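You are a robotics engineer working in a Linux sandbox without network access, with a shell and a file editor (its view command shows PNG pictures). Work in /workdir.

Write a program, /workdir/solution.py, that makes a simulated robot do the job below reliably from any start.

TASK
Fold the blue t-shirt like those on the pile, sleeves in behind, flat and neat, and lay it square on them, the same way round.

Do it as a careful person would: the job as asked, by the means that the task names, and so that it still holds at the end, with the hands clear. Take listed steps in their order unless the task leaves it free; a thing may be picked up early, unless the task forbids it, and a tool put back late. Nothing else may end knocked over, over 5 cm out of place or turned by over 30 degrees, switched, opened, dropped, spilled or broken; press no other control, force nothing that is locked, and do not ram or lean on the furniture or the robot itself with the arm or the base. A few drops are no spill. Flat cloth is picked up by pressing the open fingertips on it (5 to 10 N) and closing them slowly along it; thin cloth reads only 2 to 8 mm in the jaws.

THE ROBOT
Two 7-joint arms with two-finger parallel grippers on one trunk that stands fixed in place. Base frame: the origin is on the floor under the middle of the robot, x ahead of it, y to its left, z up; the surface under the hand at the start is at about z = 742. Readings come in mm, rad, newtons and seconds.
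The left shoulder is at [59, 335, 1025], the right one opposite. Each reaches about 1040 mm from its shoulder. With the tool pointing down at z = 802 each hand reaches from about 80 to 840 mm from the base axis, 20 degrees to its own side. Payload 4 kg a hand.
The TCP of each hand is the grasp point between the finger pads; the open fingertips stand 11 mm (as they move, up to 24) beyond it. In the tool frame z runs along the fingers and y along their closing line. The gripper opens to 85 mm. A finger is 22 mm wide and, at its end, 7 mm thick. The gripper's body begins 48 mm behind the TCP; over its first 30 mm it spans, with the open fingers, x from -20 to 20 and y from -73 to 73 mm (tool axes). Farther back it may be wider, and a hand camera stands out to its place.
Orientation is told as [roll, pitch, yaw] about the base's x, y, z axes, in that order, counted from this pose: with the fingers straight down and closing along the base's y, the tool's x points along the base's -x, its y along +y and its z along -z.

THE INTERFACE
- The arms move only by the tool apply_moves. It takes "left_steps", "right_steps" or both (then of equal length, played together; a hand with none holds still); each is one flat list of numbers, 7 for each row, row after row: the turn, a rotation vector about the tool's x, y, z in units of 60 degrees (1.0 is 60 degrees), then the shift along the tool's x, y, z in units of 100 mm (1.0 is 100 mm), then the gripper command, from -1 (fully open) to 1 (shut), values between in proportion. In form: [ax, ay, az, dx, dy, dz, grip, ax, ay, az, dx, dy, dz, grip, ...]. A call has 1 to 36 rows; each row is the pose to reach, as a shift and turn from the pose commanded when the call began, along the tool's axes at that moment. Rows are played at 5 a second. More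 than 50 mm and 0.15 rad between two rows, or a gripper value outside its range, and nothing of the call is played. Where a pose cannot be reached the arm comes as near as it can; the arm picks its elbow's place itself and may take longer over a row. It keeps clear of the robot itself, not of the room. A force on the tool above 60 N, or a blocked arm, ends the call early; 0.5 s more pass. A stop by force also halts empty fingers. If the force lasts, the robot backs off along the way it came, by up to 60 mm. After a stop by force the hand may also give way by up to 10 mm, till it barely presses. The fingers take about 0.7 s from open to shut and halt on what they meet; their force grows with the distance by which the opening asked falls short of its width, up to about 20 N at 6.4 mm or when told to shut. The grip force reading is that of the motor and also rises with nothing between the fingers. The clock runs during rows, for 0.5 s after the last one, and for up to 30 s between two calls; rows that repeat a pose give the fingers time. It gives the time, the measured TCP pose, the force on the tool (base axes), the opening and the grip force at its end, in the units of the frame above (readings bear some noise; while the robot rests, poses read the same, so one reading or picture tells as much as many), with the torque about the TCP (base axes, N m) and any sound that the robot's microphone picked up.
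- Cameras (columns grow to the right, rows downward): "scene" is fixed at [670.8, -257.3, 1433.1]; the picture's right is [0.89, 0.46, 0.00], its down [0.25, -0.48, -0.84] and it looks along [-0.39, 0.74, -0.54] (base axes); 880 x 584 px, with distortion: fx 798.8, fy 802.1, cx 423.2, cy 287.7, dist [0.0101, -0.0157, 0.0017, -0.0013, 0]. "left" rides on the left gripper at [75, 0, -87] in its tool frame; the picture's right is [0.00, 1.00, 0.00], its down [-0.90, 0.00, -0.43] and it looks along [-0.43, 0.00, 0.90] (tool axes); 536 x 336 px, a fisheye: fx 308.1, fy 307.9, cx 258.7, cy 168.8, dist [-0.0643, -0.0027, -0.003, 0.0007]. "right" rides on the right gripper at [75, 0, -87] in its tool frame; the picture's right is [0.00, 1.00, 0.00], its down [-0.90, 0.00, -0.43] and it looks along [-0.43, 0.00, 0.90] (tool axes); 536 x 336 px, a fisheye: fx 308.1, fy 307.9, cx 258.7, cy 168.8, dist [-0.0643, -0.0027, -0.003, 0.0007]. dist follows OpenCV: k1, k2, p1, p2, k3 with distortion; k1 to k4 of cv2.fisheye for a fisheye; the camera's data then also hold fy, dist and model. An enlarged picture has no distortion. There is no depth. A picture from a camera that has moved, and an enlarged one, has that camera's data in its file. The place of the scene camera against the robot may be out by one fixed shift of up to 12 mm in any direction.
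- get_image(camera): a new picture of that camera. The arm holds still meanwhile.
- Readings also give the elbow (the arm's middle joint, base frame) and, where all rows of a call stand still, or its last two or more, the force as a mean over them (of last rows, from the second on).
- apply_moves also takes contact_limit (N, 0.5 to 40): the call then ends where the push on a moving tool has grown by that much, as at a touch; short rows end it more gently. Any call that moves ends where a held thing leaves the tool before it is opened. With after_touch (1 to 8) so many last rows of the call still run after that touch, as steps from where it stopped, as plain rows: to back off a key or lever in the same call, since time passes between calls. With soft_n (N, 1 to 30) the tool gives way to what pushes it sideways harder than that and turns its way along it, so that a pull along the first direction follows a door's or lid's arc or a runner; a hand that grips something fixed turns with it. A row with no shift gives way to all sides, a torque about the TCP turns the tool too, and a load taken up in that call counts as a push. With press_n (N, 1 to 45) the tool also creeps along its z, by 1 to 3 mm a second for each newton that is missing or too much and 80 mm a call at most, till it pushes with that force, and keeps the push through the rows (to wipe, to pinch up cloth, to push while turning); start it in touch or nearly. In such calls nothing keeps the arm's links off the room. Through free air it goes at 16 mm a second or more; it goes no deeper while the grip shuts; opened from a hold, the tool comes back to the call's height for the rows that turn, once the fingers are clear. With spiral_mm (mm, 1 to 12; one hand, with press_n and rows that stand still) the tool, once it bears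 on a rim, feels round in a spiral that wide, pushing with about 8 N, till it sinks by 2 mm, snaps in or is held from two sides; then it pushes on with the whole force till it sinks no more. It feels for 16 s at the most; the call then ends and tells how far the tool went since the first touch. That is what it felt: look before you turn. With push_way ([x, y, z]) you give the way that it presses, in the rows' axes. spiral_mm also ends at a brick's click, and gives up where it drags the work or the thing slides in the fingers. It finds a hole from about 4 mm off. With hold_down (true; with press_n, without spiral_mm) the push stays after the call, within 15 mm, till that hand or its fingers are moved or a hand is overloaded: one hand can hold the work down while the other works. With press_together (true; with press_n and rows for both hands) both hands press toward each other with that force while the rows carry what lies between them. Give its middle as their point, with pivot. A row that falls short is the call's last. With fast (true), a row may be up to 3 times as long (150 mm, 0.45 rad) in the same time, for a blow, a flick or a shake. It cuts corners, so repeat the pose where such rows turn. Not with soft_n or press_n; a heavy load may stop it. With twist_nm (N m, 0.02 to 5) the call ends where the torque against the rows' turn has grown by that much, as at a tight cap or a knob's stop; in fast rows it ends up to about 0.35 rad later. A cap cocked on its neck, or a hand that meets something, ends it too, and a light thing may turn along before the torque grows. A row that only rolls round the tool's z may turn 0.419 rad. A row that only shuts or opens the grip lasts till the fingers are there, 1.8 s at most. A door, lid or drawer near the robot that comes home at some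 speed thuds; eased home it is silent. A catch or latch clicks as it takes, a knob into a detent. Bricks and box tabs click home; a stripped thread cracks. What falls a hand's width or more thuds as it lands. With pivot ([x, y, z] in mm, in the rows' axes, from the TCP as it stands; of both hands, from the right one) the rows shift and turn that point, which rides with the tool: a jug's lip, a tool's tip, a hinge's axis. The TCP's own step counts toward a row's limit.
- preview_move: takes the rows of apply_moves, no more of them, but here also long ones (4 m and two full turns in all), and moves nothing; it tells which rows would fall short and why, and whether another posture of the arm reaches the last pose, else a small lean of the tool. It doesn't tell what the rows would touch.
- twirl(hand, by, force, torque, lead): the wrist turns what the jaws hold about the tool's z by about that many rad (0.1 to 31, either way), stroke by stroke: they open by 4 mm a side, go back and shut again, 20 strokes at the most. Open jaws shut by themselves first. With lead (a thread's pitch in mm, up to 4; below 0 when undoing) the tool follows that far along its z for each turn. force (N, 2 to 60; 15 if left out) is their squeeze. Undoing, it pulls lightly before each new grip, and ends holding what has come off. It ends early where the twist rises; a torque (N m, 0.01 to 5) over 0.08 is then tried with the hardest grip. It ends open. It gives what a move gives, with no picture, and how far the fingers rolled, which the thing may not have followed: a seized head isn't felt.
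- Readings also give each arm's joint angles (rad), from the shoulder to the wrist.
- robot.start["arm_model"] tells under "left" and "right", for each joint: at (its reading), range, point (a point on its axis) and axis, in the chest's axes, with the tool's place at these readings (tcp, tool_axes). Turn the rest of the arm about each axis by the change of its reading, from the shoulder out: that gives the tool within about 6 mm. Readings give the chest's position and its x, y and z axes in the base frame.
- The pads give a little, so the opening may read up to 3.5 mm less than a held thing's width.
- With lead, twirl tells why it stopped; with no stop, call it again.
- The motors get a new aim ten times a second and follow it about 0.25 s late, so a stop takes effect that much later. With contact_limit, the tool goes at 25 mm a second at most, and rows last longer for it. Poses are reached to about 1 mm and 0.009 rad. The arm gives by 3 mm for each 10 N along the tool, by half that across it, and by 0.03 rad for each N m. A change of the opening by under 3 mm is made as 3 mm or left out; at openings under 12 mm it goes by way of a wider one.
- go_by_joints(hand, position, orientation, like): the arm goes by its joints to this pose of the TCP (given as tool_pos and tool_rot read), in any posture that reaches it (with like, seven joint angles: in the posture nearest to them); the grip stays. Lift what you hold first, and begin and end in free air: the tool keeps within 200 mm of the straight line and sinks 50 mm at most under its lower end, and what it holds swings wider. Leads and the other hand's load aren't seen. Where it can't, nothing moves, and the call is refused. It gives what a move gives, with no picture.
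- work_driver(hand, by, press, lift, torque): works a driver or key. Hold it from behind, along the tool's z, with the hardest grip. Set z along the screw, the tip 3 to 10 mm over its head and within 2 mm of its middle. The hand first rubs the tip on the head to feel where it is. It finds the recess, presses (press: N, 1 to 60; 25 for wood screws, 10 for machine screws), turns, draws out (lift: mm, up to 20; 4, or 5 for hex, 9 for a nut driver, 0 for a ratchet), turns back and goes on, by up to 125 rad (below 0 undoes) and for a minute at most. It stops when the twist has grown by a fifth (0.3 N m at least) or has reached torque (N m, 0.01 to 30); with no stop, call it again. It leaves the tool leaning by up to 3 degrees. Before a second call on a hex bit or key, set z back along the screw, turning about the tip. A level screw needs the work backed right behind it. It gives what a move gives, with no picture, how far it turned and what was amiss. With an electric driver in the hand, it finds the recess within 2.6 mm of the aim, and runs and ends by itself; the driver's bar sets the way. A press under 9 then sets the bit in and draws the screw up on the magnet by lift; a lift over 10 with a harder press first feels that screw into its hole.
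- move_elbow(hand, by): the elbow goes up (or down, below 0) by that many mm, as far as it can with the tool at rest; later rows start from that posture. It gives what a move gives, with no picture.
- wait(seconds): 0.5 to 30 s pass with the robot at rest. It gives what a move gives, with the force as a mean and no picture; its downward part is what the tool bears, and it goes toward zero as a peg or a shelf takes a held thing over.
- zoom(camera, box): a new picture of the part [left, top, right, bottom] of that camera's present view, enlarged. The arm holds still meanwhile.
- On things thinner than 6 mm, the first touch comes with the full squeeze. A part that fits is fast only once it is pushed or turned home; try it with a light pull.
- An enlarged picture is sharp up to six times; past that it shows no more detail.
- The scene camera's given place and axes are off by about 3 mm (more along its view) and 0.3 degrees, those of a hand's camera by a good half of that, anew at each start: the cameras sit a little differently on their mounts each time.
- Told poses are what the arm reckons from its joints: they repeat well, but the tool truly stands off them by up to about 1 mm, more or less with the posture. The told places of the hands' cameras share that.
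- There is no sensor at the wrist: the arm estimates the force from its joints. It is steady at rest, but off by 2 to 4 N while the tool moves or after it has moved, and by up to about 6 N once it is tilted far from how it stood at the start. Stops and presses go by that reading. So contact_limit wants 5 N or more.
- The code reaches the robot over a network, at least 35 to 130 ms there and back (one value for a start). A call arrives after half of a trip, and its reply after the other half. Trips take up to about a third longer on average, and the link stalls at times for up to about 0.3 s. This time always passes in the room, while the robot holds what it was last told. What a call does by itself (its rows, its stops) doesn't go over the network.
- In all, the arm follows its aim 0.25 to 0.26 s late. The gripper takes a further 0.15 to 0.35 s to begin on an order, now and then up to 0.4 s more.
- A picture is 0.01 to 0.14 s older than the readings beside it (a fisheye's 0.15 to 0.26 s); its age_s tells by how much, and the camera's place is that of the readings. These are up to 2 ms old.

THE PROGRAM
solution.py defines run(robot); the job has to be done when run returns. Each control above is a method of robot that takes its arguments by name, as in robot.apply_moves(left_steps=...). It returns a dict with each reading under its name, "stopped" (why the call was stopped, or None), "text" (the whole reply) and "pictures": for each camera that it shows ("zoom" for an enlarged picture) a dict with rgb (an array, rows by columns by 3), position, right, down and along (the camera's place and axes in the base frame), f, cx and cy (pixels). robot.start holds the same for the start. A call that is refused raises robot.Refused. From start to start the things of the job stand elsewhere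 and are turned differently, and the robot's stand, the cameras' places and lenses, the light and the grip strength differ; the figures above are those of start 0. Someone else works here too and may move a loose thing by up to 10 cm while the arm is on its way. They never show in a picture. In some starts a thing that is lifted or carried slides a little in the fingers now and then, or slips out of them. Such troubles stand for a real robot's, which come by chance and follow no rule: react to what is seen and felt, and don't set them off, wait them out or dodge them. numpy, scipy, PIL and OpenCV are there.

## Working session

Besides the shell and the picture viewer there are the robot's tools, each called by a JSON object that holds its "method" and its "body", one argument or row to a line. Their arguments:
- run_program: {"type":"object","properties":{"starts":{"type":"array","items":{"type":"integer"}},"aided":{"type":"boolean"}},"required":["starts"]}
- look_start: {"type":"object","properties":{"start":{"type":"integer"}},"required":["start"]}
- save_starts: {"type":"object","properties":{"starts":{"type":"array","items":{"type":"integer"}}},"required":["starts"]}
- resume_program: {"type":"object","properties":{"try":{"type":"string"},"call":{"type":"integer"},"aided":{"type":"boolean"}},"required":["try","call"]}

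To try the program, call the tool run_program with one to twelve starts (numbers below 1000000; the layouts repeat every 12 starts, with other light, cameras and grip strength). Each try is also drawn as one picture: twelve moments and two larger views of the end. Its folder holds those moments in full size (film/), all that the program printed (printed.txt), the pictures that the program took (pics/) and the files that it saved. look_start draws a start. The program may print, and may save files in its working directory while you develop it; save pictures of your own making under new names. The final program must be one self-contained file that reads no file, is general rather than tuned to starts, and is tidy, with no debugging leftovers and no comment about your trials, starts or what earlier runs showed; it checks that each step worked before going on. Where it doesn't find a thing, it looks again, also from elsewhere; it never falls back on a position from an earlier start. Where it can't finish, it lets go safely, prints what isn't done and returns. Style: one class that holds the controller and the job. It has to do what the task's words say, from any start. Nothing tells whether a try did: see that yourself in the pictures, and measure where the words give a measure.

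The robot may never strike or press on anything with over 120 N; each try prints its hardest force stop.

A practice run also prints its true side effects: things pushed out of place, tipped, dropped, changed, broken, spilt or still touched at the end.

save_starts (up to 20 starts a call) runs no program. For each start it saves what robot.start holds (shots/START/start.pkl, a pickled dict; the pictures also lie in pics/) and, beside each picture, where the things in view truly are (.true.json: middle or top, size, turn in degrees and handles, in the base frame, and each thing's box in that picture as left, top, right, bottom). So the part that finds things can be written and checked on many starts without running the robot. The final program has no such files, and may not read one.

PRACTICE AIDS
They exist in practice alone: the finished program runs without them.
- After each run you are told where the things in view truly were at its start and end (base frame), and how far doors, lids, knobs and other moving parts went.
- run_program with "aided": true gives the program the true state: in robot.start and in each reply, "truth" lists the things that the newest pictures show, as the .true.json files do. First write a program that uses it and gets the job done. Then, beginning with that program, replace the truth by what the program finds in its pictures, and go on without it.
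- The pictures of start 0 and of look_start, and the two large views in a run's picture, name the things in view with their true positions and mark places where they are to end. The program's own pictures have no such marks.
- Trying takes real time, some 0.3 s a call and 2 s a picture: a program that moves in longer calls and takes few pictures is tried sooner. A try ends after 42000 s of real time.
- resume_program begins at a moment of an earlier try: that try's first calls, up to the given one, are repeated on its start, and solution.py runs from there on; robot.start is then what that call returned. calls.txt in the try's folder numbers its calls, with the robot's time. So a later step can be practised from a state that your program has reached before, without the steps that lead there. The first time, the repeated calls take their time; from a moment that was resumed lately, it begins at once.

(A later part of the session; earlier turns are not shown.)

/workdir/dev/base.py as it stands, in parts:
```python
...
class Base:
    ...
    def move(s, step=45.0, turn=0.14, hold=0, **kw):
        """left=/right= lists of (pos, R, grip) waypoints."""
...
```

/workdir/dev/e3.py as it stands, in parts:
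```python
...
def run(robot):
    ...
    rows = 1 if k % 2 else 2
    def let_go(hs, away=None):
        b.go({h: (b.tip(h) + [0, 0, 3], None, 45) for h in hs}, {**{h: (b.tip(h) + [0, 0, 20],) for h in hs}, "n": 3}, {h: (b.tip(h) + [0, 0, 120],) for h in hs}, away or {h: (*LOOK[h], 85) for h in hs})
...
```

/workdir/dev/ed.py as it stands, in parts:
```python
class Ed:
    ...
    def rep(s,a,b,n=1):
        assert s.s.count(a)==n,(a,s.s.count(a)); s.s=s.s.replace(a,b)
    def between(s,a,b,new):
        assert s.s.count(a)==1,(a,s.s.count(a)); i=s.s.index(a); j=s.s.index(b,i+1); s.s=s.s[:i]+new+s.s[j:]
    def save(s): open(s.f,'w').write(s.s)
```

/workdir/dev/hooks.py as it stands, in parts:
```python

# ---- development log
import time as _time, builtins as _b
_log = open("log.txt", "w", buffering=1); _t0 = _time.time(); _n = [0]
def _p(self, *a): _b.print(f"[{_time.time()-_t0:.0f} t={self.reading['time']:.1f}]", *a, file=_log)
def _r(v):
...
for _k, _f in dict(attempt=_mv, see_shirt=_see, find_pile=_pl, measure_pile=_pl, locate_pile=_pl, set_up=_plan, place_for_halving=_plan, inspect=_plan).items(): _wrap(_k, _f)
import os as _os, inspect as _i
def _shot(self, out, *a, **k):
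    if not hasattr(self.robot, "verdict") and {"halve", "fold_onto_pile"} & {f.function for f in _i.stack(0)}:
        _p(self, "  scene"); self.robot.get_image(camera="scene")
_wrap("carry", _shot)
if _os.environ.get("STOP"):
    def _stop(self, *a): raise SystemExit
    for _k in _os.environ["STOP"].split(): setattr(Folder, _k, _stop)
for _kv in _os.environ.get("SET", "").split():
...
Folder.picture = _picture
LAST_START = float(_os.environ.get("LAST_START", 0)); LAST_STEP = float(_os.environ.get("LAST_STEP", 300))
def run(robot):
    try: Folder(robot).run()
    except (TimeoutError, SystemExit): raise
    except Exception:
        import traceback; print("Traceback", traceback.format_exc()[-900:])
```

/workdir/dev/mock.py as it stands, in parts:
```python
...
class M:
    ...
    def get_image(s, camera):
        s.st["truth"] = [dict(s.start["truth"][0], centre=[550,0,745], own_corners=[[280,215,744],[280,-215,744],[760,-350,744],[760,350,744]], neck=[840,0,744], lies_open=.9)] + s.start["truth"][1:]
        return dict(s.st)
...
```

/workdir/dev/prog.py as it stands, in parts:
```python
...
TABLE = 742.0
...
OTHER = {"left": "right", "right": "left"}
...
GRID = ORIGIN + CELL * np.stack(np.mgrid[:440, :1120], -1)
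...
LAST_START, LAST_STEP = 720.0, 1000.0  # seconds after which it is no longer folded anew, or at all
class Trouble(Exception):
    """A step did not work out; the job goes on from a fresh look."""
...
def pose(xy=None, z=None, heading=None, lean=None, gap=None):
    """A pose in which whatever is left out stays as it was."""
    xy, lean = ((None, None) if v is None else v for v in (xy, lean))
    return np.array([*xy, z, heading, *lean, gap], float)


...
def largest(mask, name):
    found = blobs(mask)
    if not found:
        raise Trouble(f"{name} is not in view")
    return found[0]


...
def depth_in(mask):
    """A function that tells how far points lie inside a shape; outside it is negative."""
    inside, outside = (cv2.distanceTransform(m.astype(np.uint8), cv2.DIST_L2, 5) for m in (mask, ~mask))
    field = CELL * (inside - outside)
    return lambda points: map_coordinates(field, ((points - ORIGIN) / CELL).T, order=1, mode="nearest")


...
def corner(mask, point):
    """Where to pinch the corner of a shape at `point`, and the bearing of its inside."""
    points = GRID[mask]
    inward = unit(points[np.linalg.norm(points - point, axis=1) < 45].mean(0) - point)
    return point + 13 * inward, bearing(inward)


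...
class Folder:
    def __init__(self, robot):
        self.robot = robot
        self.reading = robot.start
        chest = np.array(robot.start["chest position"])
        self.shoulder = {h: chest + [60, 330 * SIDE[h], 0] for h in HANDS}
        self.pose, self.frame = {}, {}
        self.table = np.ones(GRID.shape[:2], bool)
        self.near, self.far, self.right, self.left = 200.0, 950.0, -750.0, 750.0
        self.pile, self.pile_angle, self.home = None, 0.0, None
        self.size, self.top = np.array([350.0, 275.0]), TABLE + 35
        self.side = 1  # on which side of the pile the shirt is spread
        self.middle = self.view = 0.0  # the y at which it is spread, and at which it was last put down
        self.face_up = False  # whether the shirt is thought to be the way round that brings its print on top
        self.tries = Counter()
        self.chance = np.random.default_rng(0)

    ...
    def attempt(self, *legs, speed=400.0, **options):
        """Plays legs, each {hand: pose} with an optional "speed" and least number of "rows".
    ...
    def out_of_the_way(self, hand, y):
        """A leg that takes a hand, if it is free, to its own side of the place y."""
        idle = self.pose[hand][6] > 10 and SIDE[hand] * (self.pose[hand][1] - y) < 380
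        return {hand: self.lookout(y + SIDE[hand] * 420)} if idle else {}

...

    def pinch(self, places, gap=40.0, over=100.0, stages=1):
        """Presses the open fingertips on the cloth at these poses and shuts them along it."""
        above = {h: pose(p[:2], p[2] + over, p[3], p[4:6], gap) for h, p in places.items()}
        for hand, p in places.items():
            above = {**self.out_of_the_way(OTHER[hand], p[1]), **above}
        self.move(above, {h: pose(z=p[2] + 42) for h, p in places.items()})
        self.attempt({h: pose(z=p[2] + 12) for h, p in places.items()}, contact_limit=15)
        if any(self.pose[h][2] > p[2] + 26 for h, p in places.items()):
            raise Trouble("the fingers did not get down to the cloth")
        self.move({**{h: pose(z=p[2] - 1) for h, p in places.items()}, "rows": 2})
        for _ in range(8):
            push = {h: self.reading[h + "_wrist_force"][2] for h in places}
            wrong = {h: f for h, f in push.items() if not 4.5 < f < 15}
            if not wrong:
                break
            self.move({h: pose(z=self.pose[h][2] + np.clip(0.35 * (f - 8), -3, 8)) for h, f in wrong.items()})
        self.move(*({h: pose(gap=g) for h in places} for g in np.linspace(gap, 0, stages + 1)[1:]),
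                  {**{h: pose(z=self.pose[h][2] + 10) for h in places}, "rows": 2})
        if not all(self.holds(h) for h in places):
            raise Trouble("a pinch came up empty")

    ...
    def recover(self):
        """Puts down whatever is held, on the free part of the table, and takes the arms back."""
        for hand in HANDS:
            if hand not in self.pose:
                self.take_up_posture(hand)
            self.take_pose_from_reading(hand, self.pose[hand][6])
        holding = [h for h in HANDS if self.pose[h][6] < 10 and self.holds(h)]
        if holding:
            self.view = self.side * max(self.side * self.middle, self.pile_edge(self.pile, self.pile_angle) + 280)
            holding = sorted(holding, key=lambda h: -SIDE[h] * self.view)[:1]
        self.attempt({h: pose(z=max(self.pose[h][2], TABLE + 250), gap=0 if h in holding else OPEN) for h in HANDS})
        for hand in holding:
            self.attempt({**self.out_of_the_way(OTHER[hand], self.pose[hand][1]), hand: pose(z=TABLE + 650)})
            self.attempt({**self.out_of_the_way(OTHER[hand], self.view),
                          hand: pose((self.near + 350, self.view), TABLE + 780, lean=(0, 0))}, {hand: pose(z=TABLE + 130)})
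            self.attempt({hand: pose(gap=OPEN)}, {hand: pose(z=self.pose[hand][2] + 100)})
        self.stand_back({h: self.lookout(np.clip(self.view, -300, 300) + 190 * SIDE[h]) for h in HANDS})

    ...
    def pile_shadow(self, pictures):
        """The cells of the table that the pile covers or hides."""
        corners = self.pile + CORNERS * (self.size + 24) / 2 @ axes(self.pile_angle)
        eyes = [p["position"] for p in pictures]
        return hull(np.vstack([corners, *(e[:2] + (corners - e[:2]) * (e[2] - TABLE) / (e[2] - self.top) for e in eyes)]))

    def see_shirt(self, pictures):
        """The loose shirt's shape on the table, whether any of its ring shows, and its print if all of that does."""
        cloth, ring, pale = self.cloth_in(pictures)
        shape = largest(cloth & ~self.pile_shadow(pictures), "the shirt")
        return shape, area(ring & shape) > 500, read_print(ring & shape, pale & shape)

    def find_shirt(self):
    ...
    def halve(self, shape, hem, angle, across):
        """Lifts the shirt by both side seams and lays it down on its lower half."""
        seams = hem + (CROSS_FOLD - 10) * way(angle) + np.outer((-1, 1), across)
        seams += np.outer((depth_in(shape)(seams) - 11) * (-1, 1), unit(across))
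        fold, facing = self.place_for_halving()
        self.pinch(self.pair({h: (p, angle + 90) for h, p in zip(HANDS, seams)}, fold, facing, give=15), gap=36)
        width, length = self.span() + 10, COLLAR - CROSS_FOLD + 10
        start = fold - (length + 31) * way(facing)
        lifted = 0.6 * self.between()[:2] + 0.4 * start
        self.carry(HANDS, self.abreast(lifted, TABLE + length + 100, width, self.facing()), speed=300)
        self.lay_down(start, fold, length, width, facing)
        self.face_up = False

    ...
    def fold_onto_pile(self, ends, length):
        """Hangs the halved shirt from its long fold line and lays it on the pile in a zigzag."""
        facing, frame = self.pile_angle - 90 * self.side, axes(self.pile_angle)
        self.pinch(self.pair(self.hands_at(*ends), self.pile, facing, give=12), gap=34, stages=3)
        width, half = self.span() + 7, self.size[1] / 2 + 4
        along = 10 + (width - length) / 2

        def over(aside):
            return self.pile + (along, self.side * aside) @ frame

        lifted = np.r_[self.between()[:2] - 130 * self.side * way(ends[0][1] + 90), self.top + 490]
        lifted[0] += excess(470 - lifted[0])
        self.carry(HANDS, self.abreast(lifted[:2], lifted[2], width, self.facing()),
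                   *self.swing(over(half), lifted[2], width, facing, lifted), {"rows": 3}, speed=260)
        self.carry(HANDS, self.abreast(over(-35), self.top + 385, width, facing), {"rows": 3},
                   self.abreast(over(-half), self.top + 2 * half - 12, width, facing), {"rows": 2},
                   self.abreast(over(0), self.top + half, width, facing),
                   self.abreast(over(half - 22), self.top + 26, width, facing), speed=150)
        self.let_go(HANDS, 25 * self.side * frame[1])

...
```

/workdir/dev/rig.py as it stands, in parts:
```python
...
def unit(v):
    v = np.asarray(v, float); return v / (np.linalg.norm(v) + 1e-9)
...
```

```bash
cd /workdir; grep -n "runs/" dev/*.py | cut -c1-200; grep -n -B3 -A22 "049_right" dev/sim.py | cut -c1-220; cat loc mk dev/ed.py
```

```text
dev/fine.py:13:    R='/workdir/runs/010_start110/pics/'
dev/sheet.py:3:if not os.path.isdir(d): d=glob.glob(f'/workdir/runs/{int(d):03d}_*')[0]
dev/sim.py:36:        s.fing = {85: cv2.imread('/workdir/runs/006_start7/pics/049_right.png'), 45: cv2.imread('/workdir/runs/006_start19/pics/035_right.png')}
dev/tops.py:7:    for f in sorted(glob.glob(f'/workdir/runs/{d}/pics/*.png')):
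dev/tt.py:5:    fs=sorted(glob.glob(f'/workdir/runs/{d}/top_*.png') or glob.glob(f'/workdir/runs/{d}/*/top_*.png'))[int(os.environ.get('LO',1)):][:int(os.environ.get('M',99))]
33-            c.X[:, :2] = Rot.from_rotvec([0, 0, a]).apply(np.c_[U[:, 1] - 253, -U[:, 0], U[:, 0] * 0])[:, :2] + [x0 + 310, y]; c.X[:, 2] = 2 + over * 6 * (1 if flat == 2 else -.3) + (flat == 1) * 4
34-            if py > 0: s.pile += [40, -120 - py, np.radians(24)]
35-        s.sync_pile(); s.start = s.read(); s.start["arm_model"] = d["arm_model"]; s.start["pictures"] = {}
36:        s.fing = {85: cv2.imread('/workdir/runs/006_start7/pics/049_right.png'), 45: cv2.imread('/workdir/runs/006_start19/pics/035_right.png')}
37-        for k, im in s.fing.items():
38-            m = (im.astype(int).sum(2) < 95) & (np.arange(336)[:, None] > 195) & (abs(np.arange(536) - 263) < (np.arange(336)[:, None] - 195) * 1.2 + 135) & (abs(np.arange(536) - 263) > (95 if k == 85 else 40))
39-            s.fing[k] = cv2.morphologyEx(cv2.morphologyEx(m.astype(np.uint8), cv2.MORPH_OPEN, np.ones((5, 5))), cv2.MORPH_CLOSE, np.ones((15, 15))) > 0
40-    def heap(s, hx, hy):
41-        c, rng = s.c, s.rng; f = f'/workdir/sim/heap{s.n % 40}.npy'
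42-        if not os.path.exists(f):
43-            r = np.random.default_rng(s.n % 40); c.set(TLO=[-3e3, -3e3, 0], THI=[3e3, 3e3, 0]); c.X[:, :2] = c.uv * [r.choice([-1, 1]), 1]; c.X[:, 2] = 2
44-            for rep in range(2):
45-                i = [int(r.integers(len(c.uv)))]
46-                for to, T in (([0, 0, 800], 2.5), ([*r.normal(0, 40, 2), 130], 1.3)):
47-                    a = c.X[i, :3].copy()
48-                    for j in range(int(T * 50)): c.advance(i, a + (to - a) * (j + 1) / int(T * 50))
49-                for j in range(50): c.advance()
50-            np.save(f, c.X[:, :3]); c.set(TLO=[*s.lo, 0.], THI=[*s.hi, 0.])
51-        X = np.load(f); X[:, :2] -= (X.min(0) + X.max(0))[:2] / 2; c.X[:, :3] = Rot.from_rotvec([0, 0, rng.uniform(0, 6.3)]).apply(X) + [hx, max(hy, s.pile[1] + 350), 0]; c.V[:] = 0
52-    def sync_pile(s, old=None):
53-        a = s.pile[2]; s.c.set(BC=[*(s.pile if old is None else old)[:2], 0.], BU=[np.cos(a), np.sin(a), 0], BV=[-np.sin(a), np.cos(a), 0], BL=178., BWD=140., BD=[0., 0, 0] if old is None else [*(s.pile - old)[:2] / 3
54-    def local(s, P):
55-        a = s.pile[2]; return (np.asarray(P)[..., :2] - s.pile[:2]) @ np.array([[np.cos(a), -np.sin(a)], [np.sin(a), np.cos(a)]])
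56-    def warn(s, k, *a):
57-        if s.t - s.warned.get(k, -9) > 5: print(f"!! {s.t:.1f} {k}", *a)
58-        s.warned[k] = s.t
#!/bin/bash
# loc "starts" [k=v...]: local runs on 2 cores
/workdir/mk; S=$1; shift; export OMP_NUM_THREADS=1 OPENBLAS_NUM_THREADS=1; cp /workdir/dev/prog.py /tmp/prog$$.py
echo $S | tr ' ' '\n' | xargs -P2 -I{} python3 /workdir/dev/sim.py {} prog=/tmp/prog$$.py "$@"
#!/bin/bash
cat /workdir/dev/core.py /workdir/dev/hooks.py > /workdir/dev/prog.py
class Ed:
    def __init__(s,f='/workdir/dev/core.py'): s.f=f; s.s=open(f).read()
    def rep(s,a,b,n=1):
        assert s.s.count(a)==n,(a,s.s.count(a)); s.s=s.s.replace(a,b)
    def between(s,a,b,new):
        assert s.s.count(a)==1,(a,s.s.count(a)); i=s.s.index(a); j=s.s.index(b,i+1); s.s=s.s[:i]+new+s.s[j:]
    def save(s): open(s.f,'w').write(s.s)
```

```bash
cd /workdir; python3 -c "
from PIL import Image
import glob
fs=['runs/011_start121/pics/111_right.png','runs/011_start121/pics/114_left.png','runs/011_start121/pics/022_right.png','runs/011_start128/pics/000_scene.png']
W=Image.new('RGB',(1072,672))
for i,f in enumerate(fs):
    W.paste(Image.open(f).convert('RGB').resize((536,336)),((i%2)*536,(i//2)*336))
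W.save('v/a.png')"
```

```text
(no output)
```

View /workdir/v/a.png

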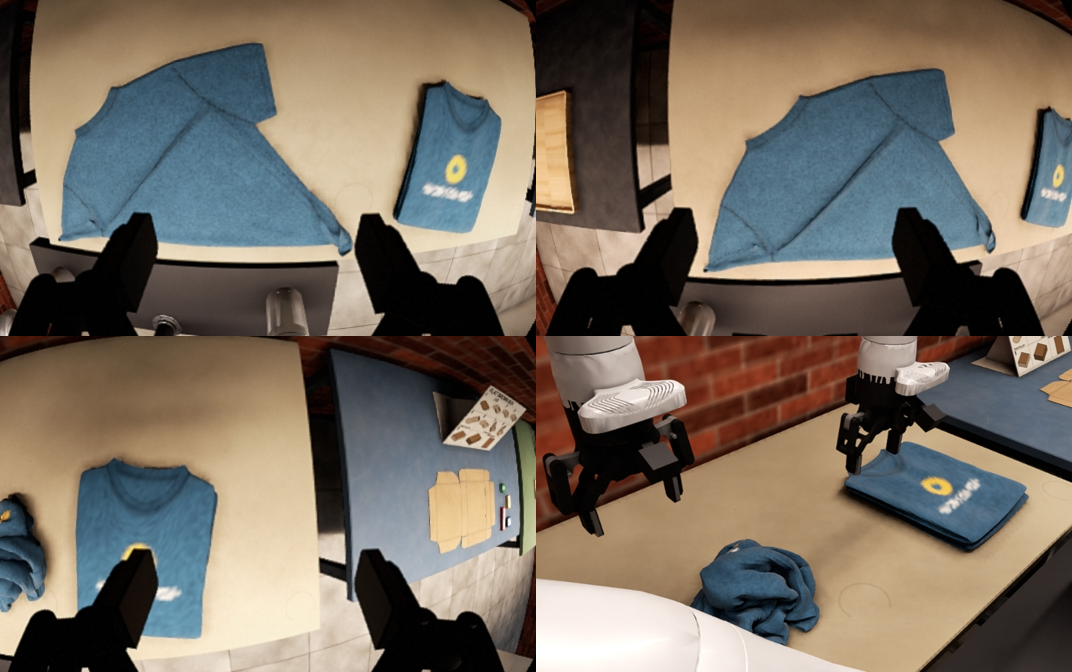

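```bash
cd /workdir; cp runs/011_start121/pics/022_right.png dev/fingers.png; python3 - <<'E'
import sys; sys.path.insert(0,'dev')
from ed import Ed
e=Ed('/workdir/dev/sim.py')
e.rep("{85: cv2.imread('/workdir/runs/006_start7/pics/049_right.png'), 45: cv2.imread('/workdir/runs/006_start19/pics/035_right.png')}","{85: cv2.imread('/workdir/dev/fingers.png'), 45: cv2.imread('/workdir/dev/fingers.png')}")
e.save()
e=Ed()
e.between("    def pinch(self, places","    def let_go(",'''    def press_and_shut(self, places):
        """Presses the open fingertips on the cloth at these poses and shuts them slowly along it."""
        self.attempt({h: pose(z=p[2] + 12) for h, p in places.items()}, contact_limit=15)
        if any(self.pose[h][2] > p[2] + 26 for h, p in places.items()):
            raise Trouble("the fingers did not get down to the cloth")
        self.move({**{h: pose(z=p[2] - 2) for h, p in places.items()}, "rows": 2})
        for _ in range(8):
            push = {h: self.reading[h + "_wrist_force"][2] for h in places}
            wrong = {h: f for h, f in push.items() if not 5 < f < 15}
            if not wrong:
                break
            self.move({h: pose(z=self.pose[h][2] + np.clip(0.35 * (f - 8), -3, 8)) for h, f in wrong.items()})
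        self.move({h: pose(gap=self.pose[h][6] / 2) for h in places}, {h: pose(gap=0) for h in places},
                  {**{h: pose(z=self.pose[h][2] + 10) for h in places}, "rows": 2})

    def pinch(self, places, gap=42.0, over=100.0):
        """Pinches the cloth at these poses; a hand that gets too little of it tries again further in."""
        above = {h: pose(p[:2], p[2] + over, p[3], p[4:6], gap) for h, p in places.items()}
        for hand, p in places.items():
            above = {**self.out_of_the_way(OTHER[hand], p[1]), **above}
        self.move(above, {h: pose(z=p[2] + 42) for h, p in places.items()})
        empty = places
        for inward in (7, 14, None):
            self.press_and_shut(empty)
            empty = {h: p for h, p in empty.items() if self.reading[h + "_width"] < 1.6}
            if not empty:
                return
            if inward:
                self.move({h: pose(gap=gap) for h in empty},
                          {h: pose(p[:2] + inward * unit(self.centre - p[:2]), p[2] + 20) for h, p in empty.items()})
        self.let_go(places)
        raise Trouble("a pinch came up empty")

''')
e.rep('''        shape = largest(cloth & ~self.pile_shadow(pictures), "the shirt")
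''','''        shape = largest(cloth & ~self.pile_shadow(pictures), "the shirt")
        self.centre = GRID[shape].mean(0)
''')
e.rep('''        self.face_up = False  # whether''','''        self.centre = np.zeros(2)  # the middle of the shirt when it was last seen
        self.face_up = False  # whether''')
e.rep(", give=12), gap=34, stages=3)",", give=12), gap=36)")
e.rep("(depth_in(shape)(seams) - 11)","(depth_in(shape)(seams) - 17)")
e.rep("return point + 13 * inward","return point + 16 * inward")
e.rep('''hand: pose(z=TABLE + 650)})''','''hand: pose(z=TABLE + 450)})''')
e.save()
E
time ./loc "1 8" flat=2 limit=260; tail -5 sim/1/out.txt sim/8/out.txt; grep -E "inspect|halved|TROUBLE" sim/1/log.txt sim/8/log.txt | cut -c1-220
```

```text
RESULT 8 bad t=83 awake=26 over(near,far,right,left)=[6, 2, -30, 12] neck=[162, 3] up=1.00 top=72 pile=0/0 maxF=19 KB=7000
     RESULT 8 bad t=83 awake=26 over(near,far,right,left)=[6, 2, -30, 12] neck=[162, 3] up=1.00 top=72 pile=0/0 maxF=19 KB=7000 wall=15 warn: []  
RESULT 1 bad t=119 awake=31 over(near,far,right,left)=[18, -7, -9, 10] neck=[150, 4] up=1.00 top=72 pile=11/3 maxF=18 KB=4000
     RESULT 1 bad t=104 awake=26 over(near,far,right,left)=[14, -7, -27, 3] neck=[152, -13] up=1.00 top=72 pile=397/9 maxF=18 KB=4000 wall=18 warn: []  
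sim/1/log.txt:[7 t=50.6] halved 1.8 -168.5 3.9 0.3 185.8 [-168.0, 154.9]
sim/1/log.txt:[7 t=71.1] halved 1.8 -169.1 4.0 0.3 185.9 [-168.8, 153.2]
sim/1/log.txt:[15 t=104.1] inspect 802.0 [-22, 3] [-4, 4] [[-15, -5], -3.0]
sim/8/log.txt:[6 t=51.3] halved 1.0 -173.3 0.2 0.3 185.9 [-172.9, 155.3]
sim/8/log.txt:[14 t=83.2] inspect 805.0 [-13, 1] [6, 7] [[-2, 3], 2.1]
real	0m18.372s
user	0m31.794s
sys	0m1.002s
tail: option used in invalid context -- 5
```

```bash
cd /workdir; python3 - <<'E'
import sys; sys.path.insert(0,'dev')
from ed import Ed
e=Ed('/workdir/dev/hooks.py')
e.between("def _shot(self","if _os.environ.get(\"STOP\")",'''_carry = Folder.carry
def _split(self, hands, *legs, **k):
    if hasattr(self.robot, "verdict") or not {"halve", "fold_onto_pile"} & {f.function for f in _i.stack(0)} or not _cfg("SHOTS", 0): return _carry(self, hands, *legs, **k)
    for group in [[l] for l in legs if len(l) > 1] if _cfg("SHOTS", 0) == 2 else [legs]:
        _carry(self, hands, *group, **k); _p(self, "  scene"); self.robot.get_image(camera="scene")
Folder.carry = _split
''')
e.rep("import os as _os, inspect as _i\n","import os as _os, inspect as _i\ndef _cfg(k, d): return _os.environ.get(k, _CFG.get(k, d))\n")
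e.rep('if _os.environ.get("STOP"):','if _cfg("STOP", ""):')
e.rep('_os.environ["STOP"].split()','_cfg("STOP", "").split()')
e.rep('def _stop(self, *a): raise SystemExit','def _stop(self, *a): raise _Stop')
e.rep('float(_os.environ.get("LAST_START", 0)); LAST_STEP = float(_os.environ.get("LAST_STEP", 300))','float(_cfg("LAST_START", 0)); LAST_STEP = float(_cfg("LAST_STEP", 300))')
e.rep("    except (TimeoutError, SystemExit): raise\n","    except _Stop: print('stopped')\n    except (TimeoutError, SystemExit): raise\n")
e.rep("# ---- development log\n","# ---- development log\n_CFG = {}\nclass _Stop(BaseException): pass\n")
e.save()
E
cat > rem <<'E'
#!/bin/bash
# rem "dict(...)": builds solution.py for a remote development run
/workdir/mk; sed "s/^_CFG = {}/_CFG = $1/" /workdir/dev/prog.py > /workdir/solution.py; python3 -m py_compile /workdir/solution.py; grep -n "^_CFG" /workdir/solution.py
E
chmod +x rem; ./rem 'dict(SHOTS=2, STOP="shake_out spread", LAST_STEP=200)'; ./loc "8" flat=2 limit=260
```

```text
1090:_CFG = dict(SHOTS=2, STOP="shake_out spread", LAST_STEP=200)
RESULT 8 bad t=83 awake=26 over(near,far,right,left)=[6, 2, -30, 12] neck=[162, 3] up=1.00 top=72 pile=0/0 maxF=19 KB=7000
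     RESULT 8 bad t=83 awake=26 over(near,far,right,left)=[6, 2, -30, 12] neck=[162, 3] up=1.00 top=72 pile=0/0 maxF=19 KB=7000 wall=13 warn: []  
```

{"method": "resume_program", "body": {
  "try": "011_start121",
  "call": 111,
  "aided": true
}}

```text
start 121: the program ran to its end; ended at 354 s after 82 calls; force stops 0; side effects: none; picture: runs/012_start121/film.png
truly, at the start (base frame, mm): blue t-shirt middle [438.0, -415.0, 783.0], its own corners (two of the hem, then the upper outer ends) [[312.0, -347.0, 744.0], [441.0, -396.0, 743.0], [339.0, -475.0, 745.0], [384.0, -324.0, 743.0]], the middle of its top edge [574.0, -450.0, 751.0], 13% lying open; folded blue t-shirt middle [437.0, -744.0, 771.0], turned -101.0 degrees; folded blue t-shirt middle [439.0, -752.0, 751.0], turned -103.0 degrees
truly, at the end (base frame, mm): blue t-shirt middle [371.0, -722.0, 784.0], its own corners (two of the hem, then the upper outer ends) [[179.0, -745.0, 630.0], [310.0, -549.0, 766.0], [511.0, -671.0, 782.0], [481.0, -832.0, 796.0]], the middle of its top edge [617.0, -776.0, 783.0], 33% lying open
Setback: stopped in row 3 (right hand): the held thing left the tool; the commanded pose is now the measured one
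Setback: no such method
Not done: the shirt could not be checked.
```

```bash
cd /workdir; ls runs/012_start121 runs/012_start121/pics | tr '\n' ' '; sed -E 's/ e\[[^]]*\] q\[[^]]*\]//g' runs/012_start121/log.txt | cut -c1-200 | tail -110
```

```text
runs/012_start121: calls.txt film film.png log.txt pics printed.txt solution.py top_01.png top_02.png top_03.png  runs/012_start121/pics: 137_left.json 137_left.png 143_left.json 143_left.png 146_right.json 146_right.png 149_left.json 149_left.png 153_right.json 153_right.png 156_right.json 156_right.png 159_right.json 159_right.png 163_right.json 163_right.png 166_left.json 166_left.png 178_left.json 178_left.png 181_right.json 181_right.png 184_right.json 184_right.png 195_right.json 195_right.png 198_left.json 198_left.png 201_right.json 201_right.png 204_right.json 204_right.png 216_right.json 216_right.png 219_right.json 219_right.png 228_right.json 228_right.png [2929 t=199.9] > take_up_posture left
[2936 t=202.7] > take_up_posture right
[2945 t=206.4]   mv l[520,600,1260,0,13,0,85] F-1,1,0 w84.7 r[520,-175,1260,0,13,0,85] F3,1,1 w85.1  
[2949 t=207.5]   truth {'corners': [[740, -318, 744], [700, 153, 757], [215, 268, 747], [222, -470, 747]], 'top_z': 769, 'own_corners': [[740, -318, 744], [700, 153, 757], [210, 253, 766], [238, -458,
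[2955 t=210.2]   mv l[520,175,1260,0,13,0,85] F-0,-1,-0 w84.7 r[520,-600,1260,0,13,0,85] F2,1,-1 w85.1  
[2965 t=213.9]   mv l[470,190,1260,0,5,0,85] F-1,1,0 w84.7 r[520,-175,1260,0,13,0,85] F0,0,-0 w85.1  
[2972 t=215.9]   mv l[520,175,1260,0,13,0,85] F-1,1,-0 w84.7 r[586,-190,1260,0,23,0,85] F0,1,2 w85.1  
[2977 t=217.0] pile [440, -736] -11.3 [350, 275] 777.0
[2986 t=220.8]   mv l[511,175,1260,0,11,0,85] F-1,-0,0 w84.7 r[488,-826,1260,0,8,0,85] F2,0,1 w85.1  
[2994 t=223.2]   mv l[511,175,1260,0,11,0,85] F-0,-1,0 w84.7 r[488,-646,1260,0,8,0,85] F0,-1,-2 w85.1  
[2998 t=224.3] pile [436, -742] -10.7 [350, 275] 777.0
[2999 t=224.3] pile [435, -742] -10.0 [351, 272] 772.0
[2999 t=224.3] plan 175.0 890.0 -1145.0 352.5 -87.5 None
[3007 t=227.9]   mv l[511,175,1260,0,11,0,85] F0,0,-0 w84.7 r[511,-262,1260,0,11,0,85] F1,0,-0 w85.1  
[3015 t=230.6]   mv l[511,88,1260,0,11,0,85] F0,1,-1 w84.7 r[511,-262,1260,0,11,0,85] F2,1,-1 w85.1  
[3019 t=231.7] see 1 area 257 ring False None
[3019 t=231.7] hem [725, -81] -176.4 [18, -234] 2.0
[3019 t=231.7] > halve mask [725, -81] -176.4 [18, -234]
[3019 t=231.7] halving cost 20.8
[3019 t=231.7] plan 175.0 890.0 -1145.0 352.5 -87.5 [[595, -5], -50]
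[3020 t=231.7] > pinch {'l': [403, 117, 742, -86, 0, 0], 'r': [435, -311, 742, 94, 0, 0]} gap=36
[3028 t=235.6]   mv l[403,117,784,-86,0,0,36] F-1,2,-0 w35.5 r[435,-311,784,94,0,0,36] F1,-1,0 w35.9  
[3042 t=237.5]   mv l[403,117,754,-86,0,0,36] F-0,0,1 w35.5 r[435,-311,754,94,0,0,36] F2,1,0 w35.9  
[3064 t=238.5]   mv l[403,117,740,-86,0,0,36] F-1,0,8 w35.9 r[435,-311,740,94,0,0,36] F-1,-1,7 w35.9  
[3269 t=244.7]   mv l[403,117,750,-86,0,0,0] F0,1,-2 w3.3 r[435,-311,750,94,0,0,0] F1,-1,-2 w3.7  
[3341 t=247.1]   mv l[370,282,1211,-86,0,0,0] F-1,-0,-2 w3.3 r[403,-157,1211,94,1,0,0] F1,0,-1 w3.7  
[3341 t=247.1] > lay_down [338, 301] [595, -5] 369.0 439.7 -50
[3526 t=252.0]   mv l[763,136,752,-141,4,-1,0] F-1,0,3 w3.3 r[427,-146,752,39,0,0,0] F2,1,0 w3.7  
[3590 t=254.2]   mv l[779,117,892,-141,4,-1,26] F-1,0,0 w25.9 r[443,-165,892,39,0,0,26] F2,0,0 w26.3  
[3604 t=257.9]   mv l[511,323,1260,0,11,0,85] F-2,-1,-0 w85.1 r[511,-175,1260,0,11,0,85] F2,-2,-0 w85.1  
[3610 t=259.0]   truth {'corners': [[785, 133, 757], [640, 371, 740], [216, 5, 746], [422, -174, 751]], 'top_z': 772, 'own_corners': [[239, 25, 744], [600, 349, 743], [661, 302, 743], [274, -26, 743]]
[3616 t=260.8]   mv l[511,323,1260,0,11,0,85] F-1,0,-1 w85.1 r[511,-27,1260,0,11,0,85] F1,0,-1 w85.1  
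[3620 t=261.9] see 2 area 183 ring True [[489, 128], 131.0]
[3620 t=261.9] halved 1.0 -183.8 1.5 -0.6 197.6 [-183.1, 167.3]
[3633 t=265.5]   mv l[511,175,1260,0,11,0,85] F-1,-0,1 w85.1 r[487,-742,1260,0,8,0,85] F1,2,-2 w85.1  
[3640 t=266.6] pile [436, -742] -10.5 [351, 272] 772.0
[3640 t=266.6] > push_pile [90, 390, 12]
[3652 t=270.5]   mv r[403,-920,787,-101,1,4,85] F1,-1,0 w85.1  
[3659 t=273.1]   mv r[403,-920,754,-101,1,4,85] F2,-2,1 w85.1  
[3696 t=278.6]   mv r[471,-525,754,-89,0,4,85] F0,4,7 w87.7  
[3700 t=279.7]   mv r[471,-525,875,-89,0,4,85] F1,-1,-0 w85.1 ('CUT', 'stopped in row 3 (right hand): the held thing left the tool; the commanded pose is now the measured one', []) 
[3700 t=279.7] TROUBLE in push_pile stopped in row 3 (right hand): the held thing left the tool; the commanded pose is now the measured one
[3700 t=279.7] > recover
[3705 t=281.4]   mv l[510,175,1259,0,13,-1,85] F-0,0,0 w85.1 r[471,-525,992,-89,0,4,85] F3,1,-0 w85.1  
[3714 t=284.4]   mv l[511,338,1260,0,11,0,85] F-1,-0,-1 w85.1 r[511,-42,1260,0,11,0,85] F2,-2,-2 w85.1  
[3719 t=286.6]   mv l[511,175,1260,0,11,0,85] F-2,1,-1 w85.1 r[498,-353,1260,0,9,0,85] F4,1,0 w85.1  
[3726 t=287.7] pile [468, -365] 2.0 [351, 272] 772.0
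[3734 t=289.9]   mv l[511,323,1260,0,11,0,85] F-0,0,-0 w85.1 r[511,-175,1260,0,11,0,85] F2,1,-0 w85.1  
[3746 t=292.9]   mv l[511,323,1260,0,11,0,85] F0,0,-0 w85.1 r[511,-27,1260,0,11,0,85] F2,0,-1 w85.1  
[3752 t=294.0] see 3 area 183 ring True [[489, 128], 131.0]
[3752 t=294.0] halved 1.2 -183.3 0.8 -0.6 197.8 [-182.9, 167.2]
[3760 t=296.6]   mv l[511,175,1260,0,11,0,85] F-0,-1,-0 w85.1 r[499,-365,1260,0,10,0,85] F2,-1,-1 w85.1  
[3767 t=297.7] pile [468, -367] 2.2 [351, 272] 772.0
[3767 t=297.7] > fold_onto_pile [[[503, -86], 130.4], [[332, 114], 130.4]] 371.9
[3767 t=297.7] > pinch {'r': [503, -86, 744, 130, -5, 6], 'l': [332, 114, 744, -50, 5, -6]} gap=36
[3782 t=301.8]   mv l[332,114,786,-50,5,-6,36] F-1,0,0 w35.9 r[503,-86,786,130,-5,6,36] F1,0,-0 w35.5  
[3810 t=303.6]   mv l[332,114,756,-50,5,-6,36] F-2,1,1 w35.9 r[503,-86,756,130,-5,6,36] F-0,1,1 w35.5  
[3848 t=304.7]   mv l[332,114,742,-50,5,-6,36] F-2,1,13 w36.3 r[503,-86,742,130,-5,6,36] F1,-2,6 w35.9  
[4149 t=312.2]   mv l[332,114,752,-50,5,-6,0] F-0,1,-1 w4.8 r[503,-86,752,130,-5,6,0] F1,1,-0 w3.3  
[4327 t=318.1]   mv l[557,-223,1249,-178,27,-30,0] F-3,-1,0 w3.3 r[287,-234,1249,2,7,3,0] F2,-2,-1 w3.0  
[4569 t=324.9]   mv l[558,-245,798,-178,7,-8,0] F-2,-0,0 w3.3 r[288,-256,798,2,-6,-2,0] F2,-3,0 w3.0  
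[4652 t=327.3]   mv l[557,-220,938,-178,7,-8,26] F-1,0,-0 w25.9 r[287,-231,938,2,-6,-2,26] F0,1,1 w25.9  
[4670 t=331.6]   mv l[511,175,1260,0,11,0,85] F-2,-1,1 w84.7 r[499,-437,1260,0,10,0,85] F2,1,-2 w85.1  
[4675 t=332.7]   truth {'corners': [[648, -463, 803], [628, -237, 793], [287, -216, 774], [201, -532, 744]], 'top_z': 843, 'own_corners': [[218, -512, 744], [295, -215, 763], [521, -284, 782], [527, -
[4679 t=334.5]   mv l[511,175,1260,0,11,0,85] F-1,-0,0 w84.7 r[499,-297,1260,0,10,0,85] F2,-0,1 w85.1  
[4684 t=335.6] inspect 802.0 [-95, -44] [16, 20] [[-1, 14], 2.1]
[4684 t=335.6] > recover
[4684 t=335.6]   mv l[511,173,1260,0,13,-1,85] F-1,-0,0 w84.7 r[499,-298,1260,0,12,0,85] F2,-0,1 w85.1  
[4690 t=337.8]   mv l[511,338,1260,0,11,0,85] F-1,-0,0 w84.7 r[511,-42,1260,0,11,0,85] F1,-1,1 w85.1  
[4690 t=337.8] > push_pile [270, 370, -12]
[4699 t=341.1]   mv r[461,-186,787,-88,0,-4,85] F2,-1,0 w85.1  
[4704 t=343.1]   mv r[461,-186,754,-88,0,-4,85] F1,0,1 w85.1  
[4857 t=348.5]   mv r[473,-567,754,-100,-1,-4,85] F1,-0,1 w85.1  
[4886 t=349.7]   mv r[473,-567,932,-100,-1,-4,85] F1,-1,-3 w85.1  
[4895 t=352.9]   mv l[511,175,1260,0,11,0,85] F-1,-0,-0 w84.7 r[490,-736,1260,0,8,0,85] F3,1,0 w85.1  
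[4901 t=354.0]   truth {'corners': [[626, -648, 793], [302, -549, 776], [144, -752, 705], [596, -873, 802]], 'top_z': 841, 'own_corners': [[179, -745, 630], [310, -549, 766], [511, -671, 782], [481, -
[4901 t=354.0] pile [444, -765] -12.8 [351, 272] 772.0
```

View /workdir/runs/012_start121/film.png

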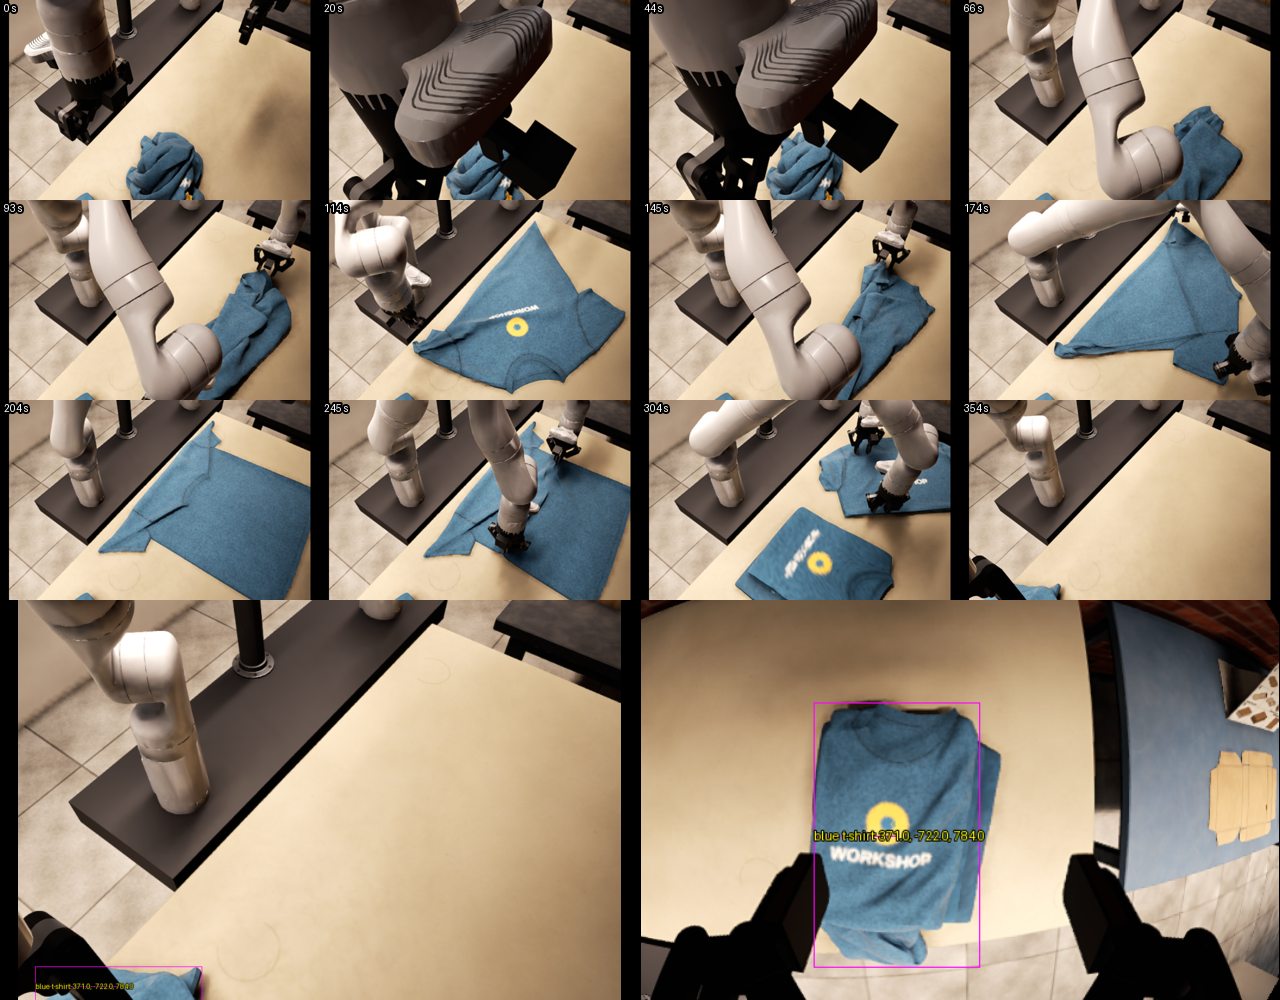

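```bash
cd /workdir; python3 -c "
from PIL import Image
R='runs/012_start121/'
fs=[R+'pics/181_right.png',R+'pics/184_right.png',R+'pics/216_right.png',R+'pics/219_right.png']
W=Image.new('RGB',(1608,1008))
for i,f in enumerate(fs):
    W.paste(Image.open(f).convert('RGB').resize((804,504),Image.LANCZOS),((i%2)*804,(i//2)*504))
W.save('v/a.png')"; grep truth runs/012_start121/log.txt | cut -c1-330; ls runs/012_start121/film
```

```text
[2949 t=207.5]   truth {'corners': [[740, -318, 744], [700, 153, 757], [215, 268, 747], [222, -470, 747]], 'top_z': 769, 'own_corners': [[740, -318, 744], [700, 153, 757], [210, 253, 766], [238, -458, 749]], 'neck': [334, -91, 748]}
[3610 t=259.0]   truth {'corners': [[785, 133, 757], [640, 371, 740], [216, 5, 746], [422, -174, 751]], 'top_z': 772, 'own_corners': [[239, 25, 744], [600, 349, 743], [661, 302, 743], [274, -26, 743]], 'neck': [371, 269, 744]}
[4675 t=332.7]   truth {'corners': [[648, -463, 803], [628, -237, 793], [287, -216, 774], [201, -532, 744]], 'top_z': 843, 'own_corners': [[218, -512, 744], [295, -215, 763], [521, -284, 782], [527, -448, 796]], 'neck': [647, -364, 783]}
[4901 t=354.0]   truth {'corners': [[626, -648, 793], [302, -549, 776], [144, -752, 705], [596, -873, 802]], 'top_z': 841, 'own_corners': [[179, -745, 630], [310, -549, 766], [511, -671, 782], [481, -832, 796]], 'neck': [617, -776, 783]}
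00_0s.png
01_20s.png
02_44s.png
03_66s.png
04_93s.png
05_114s.png
06_145s.png
07_174s.png
08_204s.png
09_245s.png
10_304s.png
11_354s.png
```

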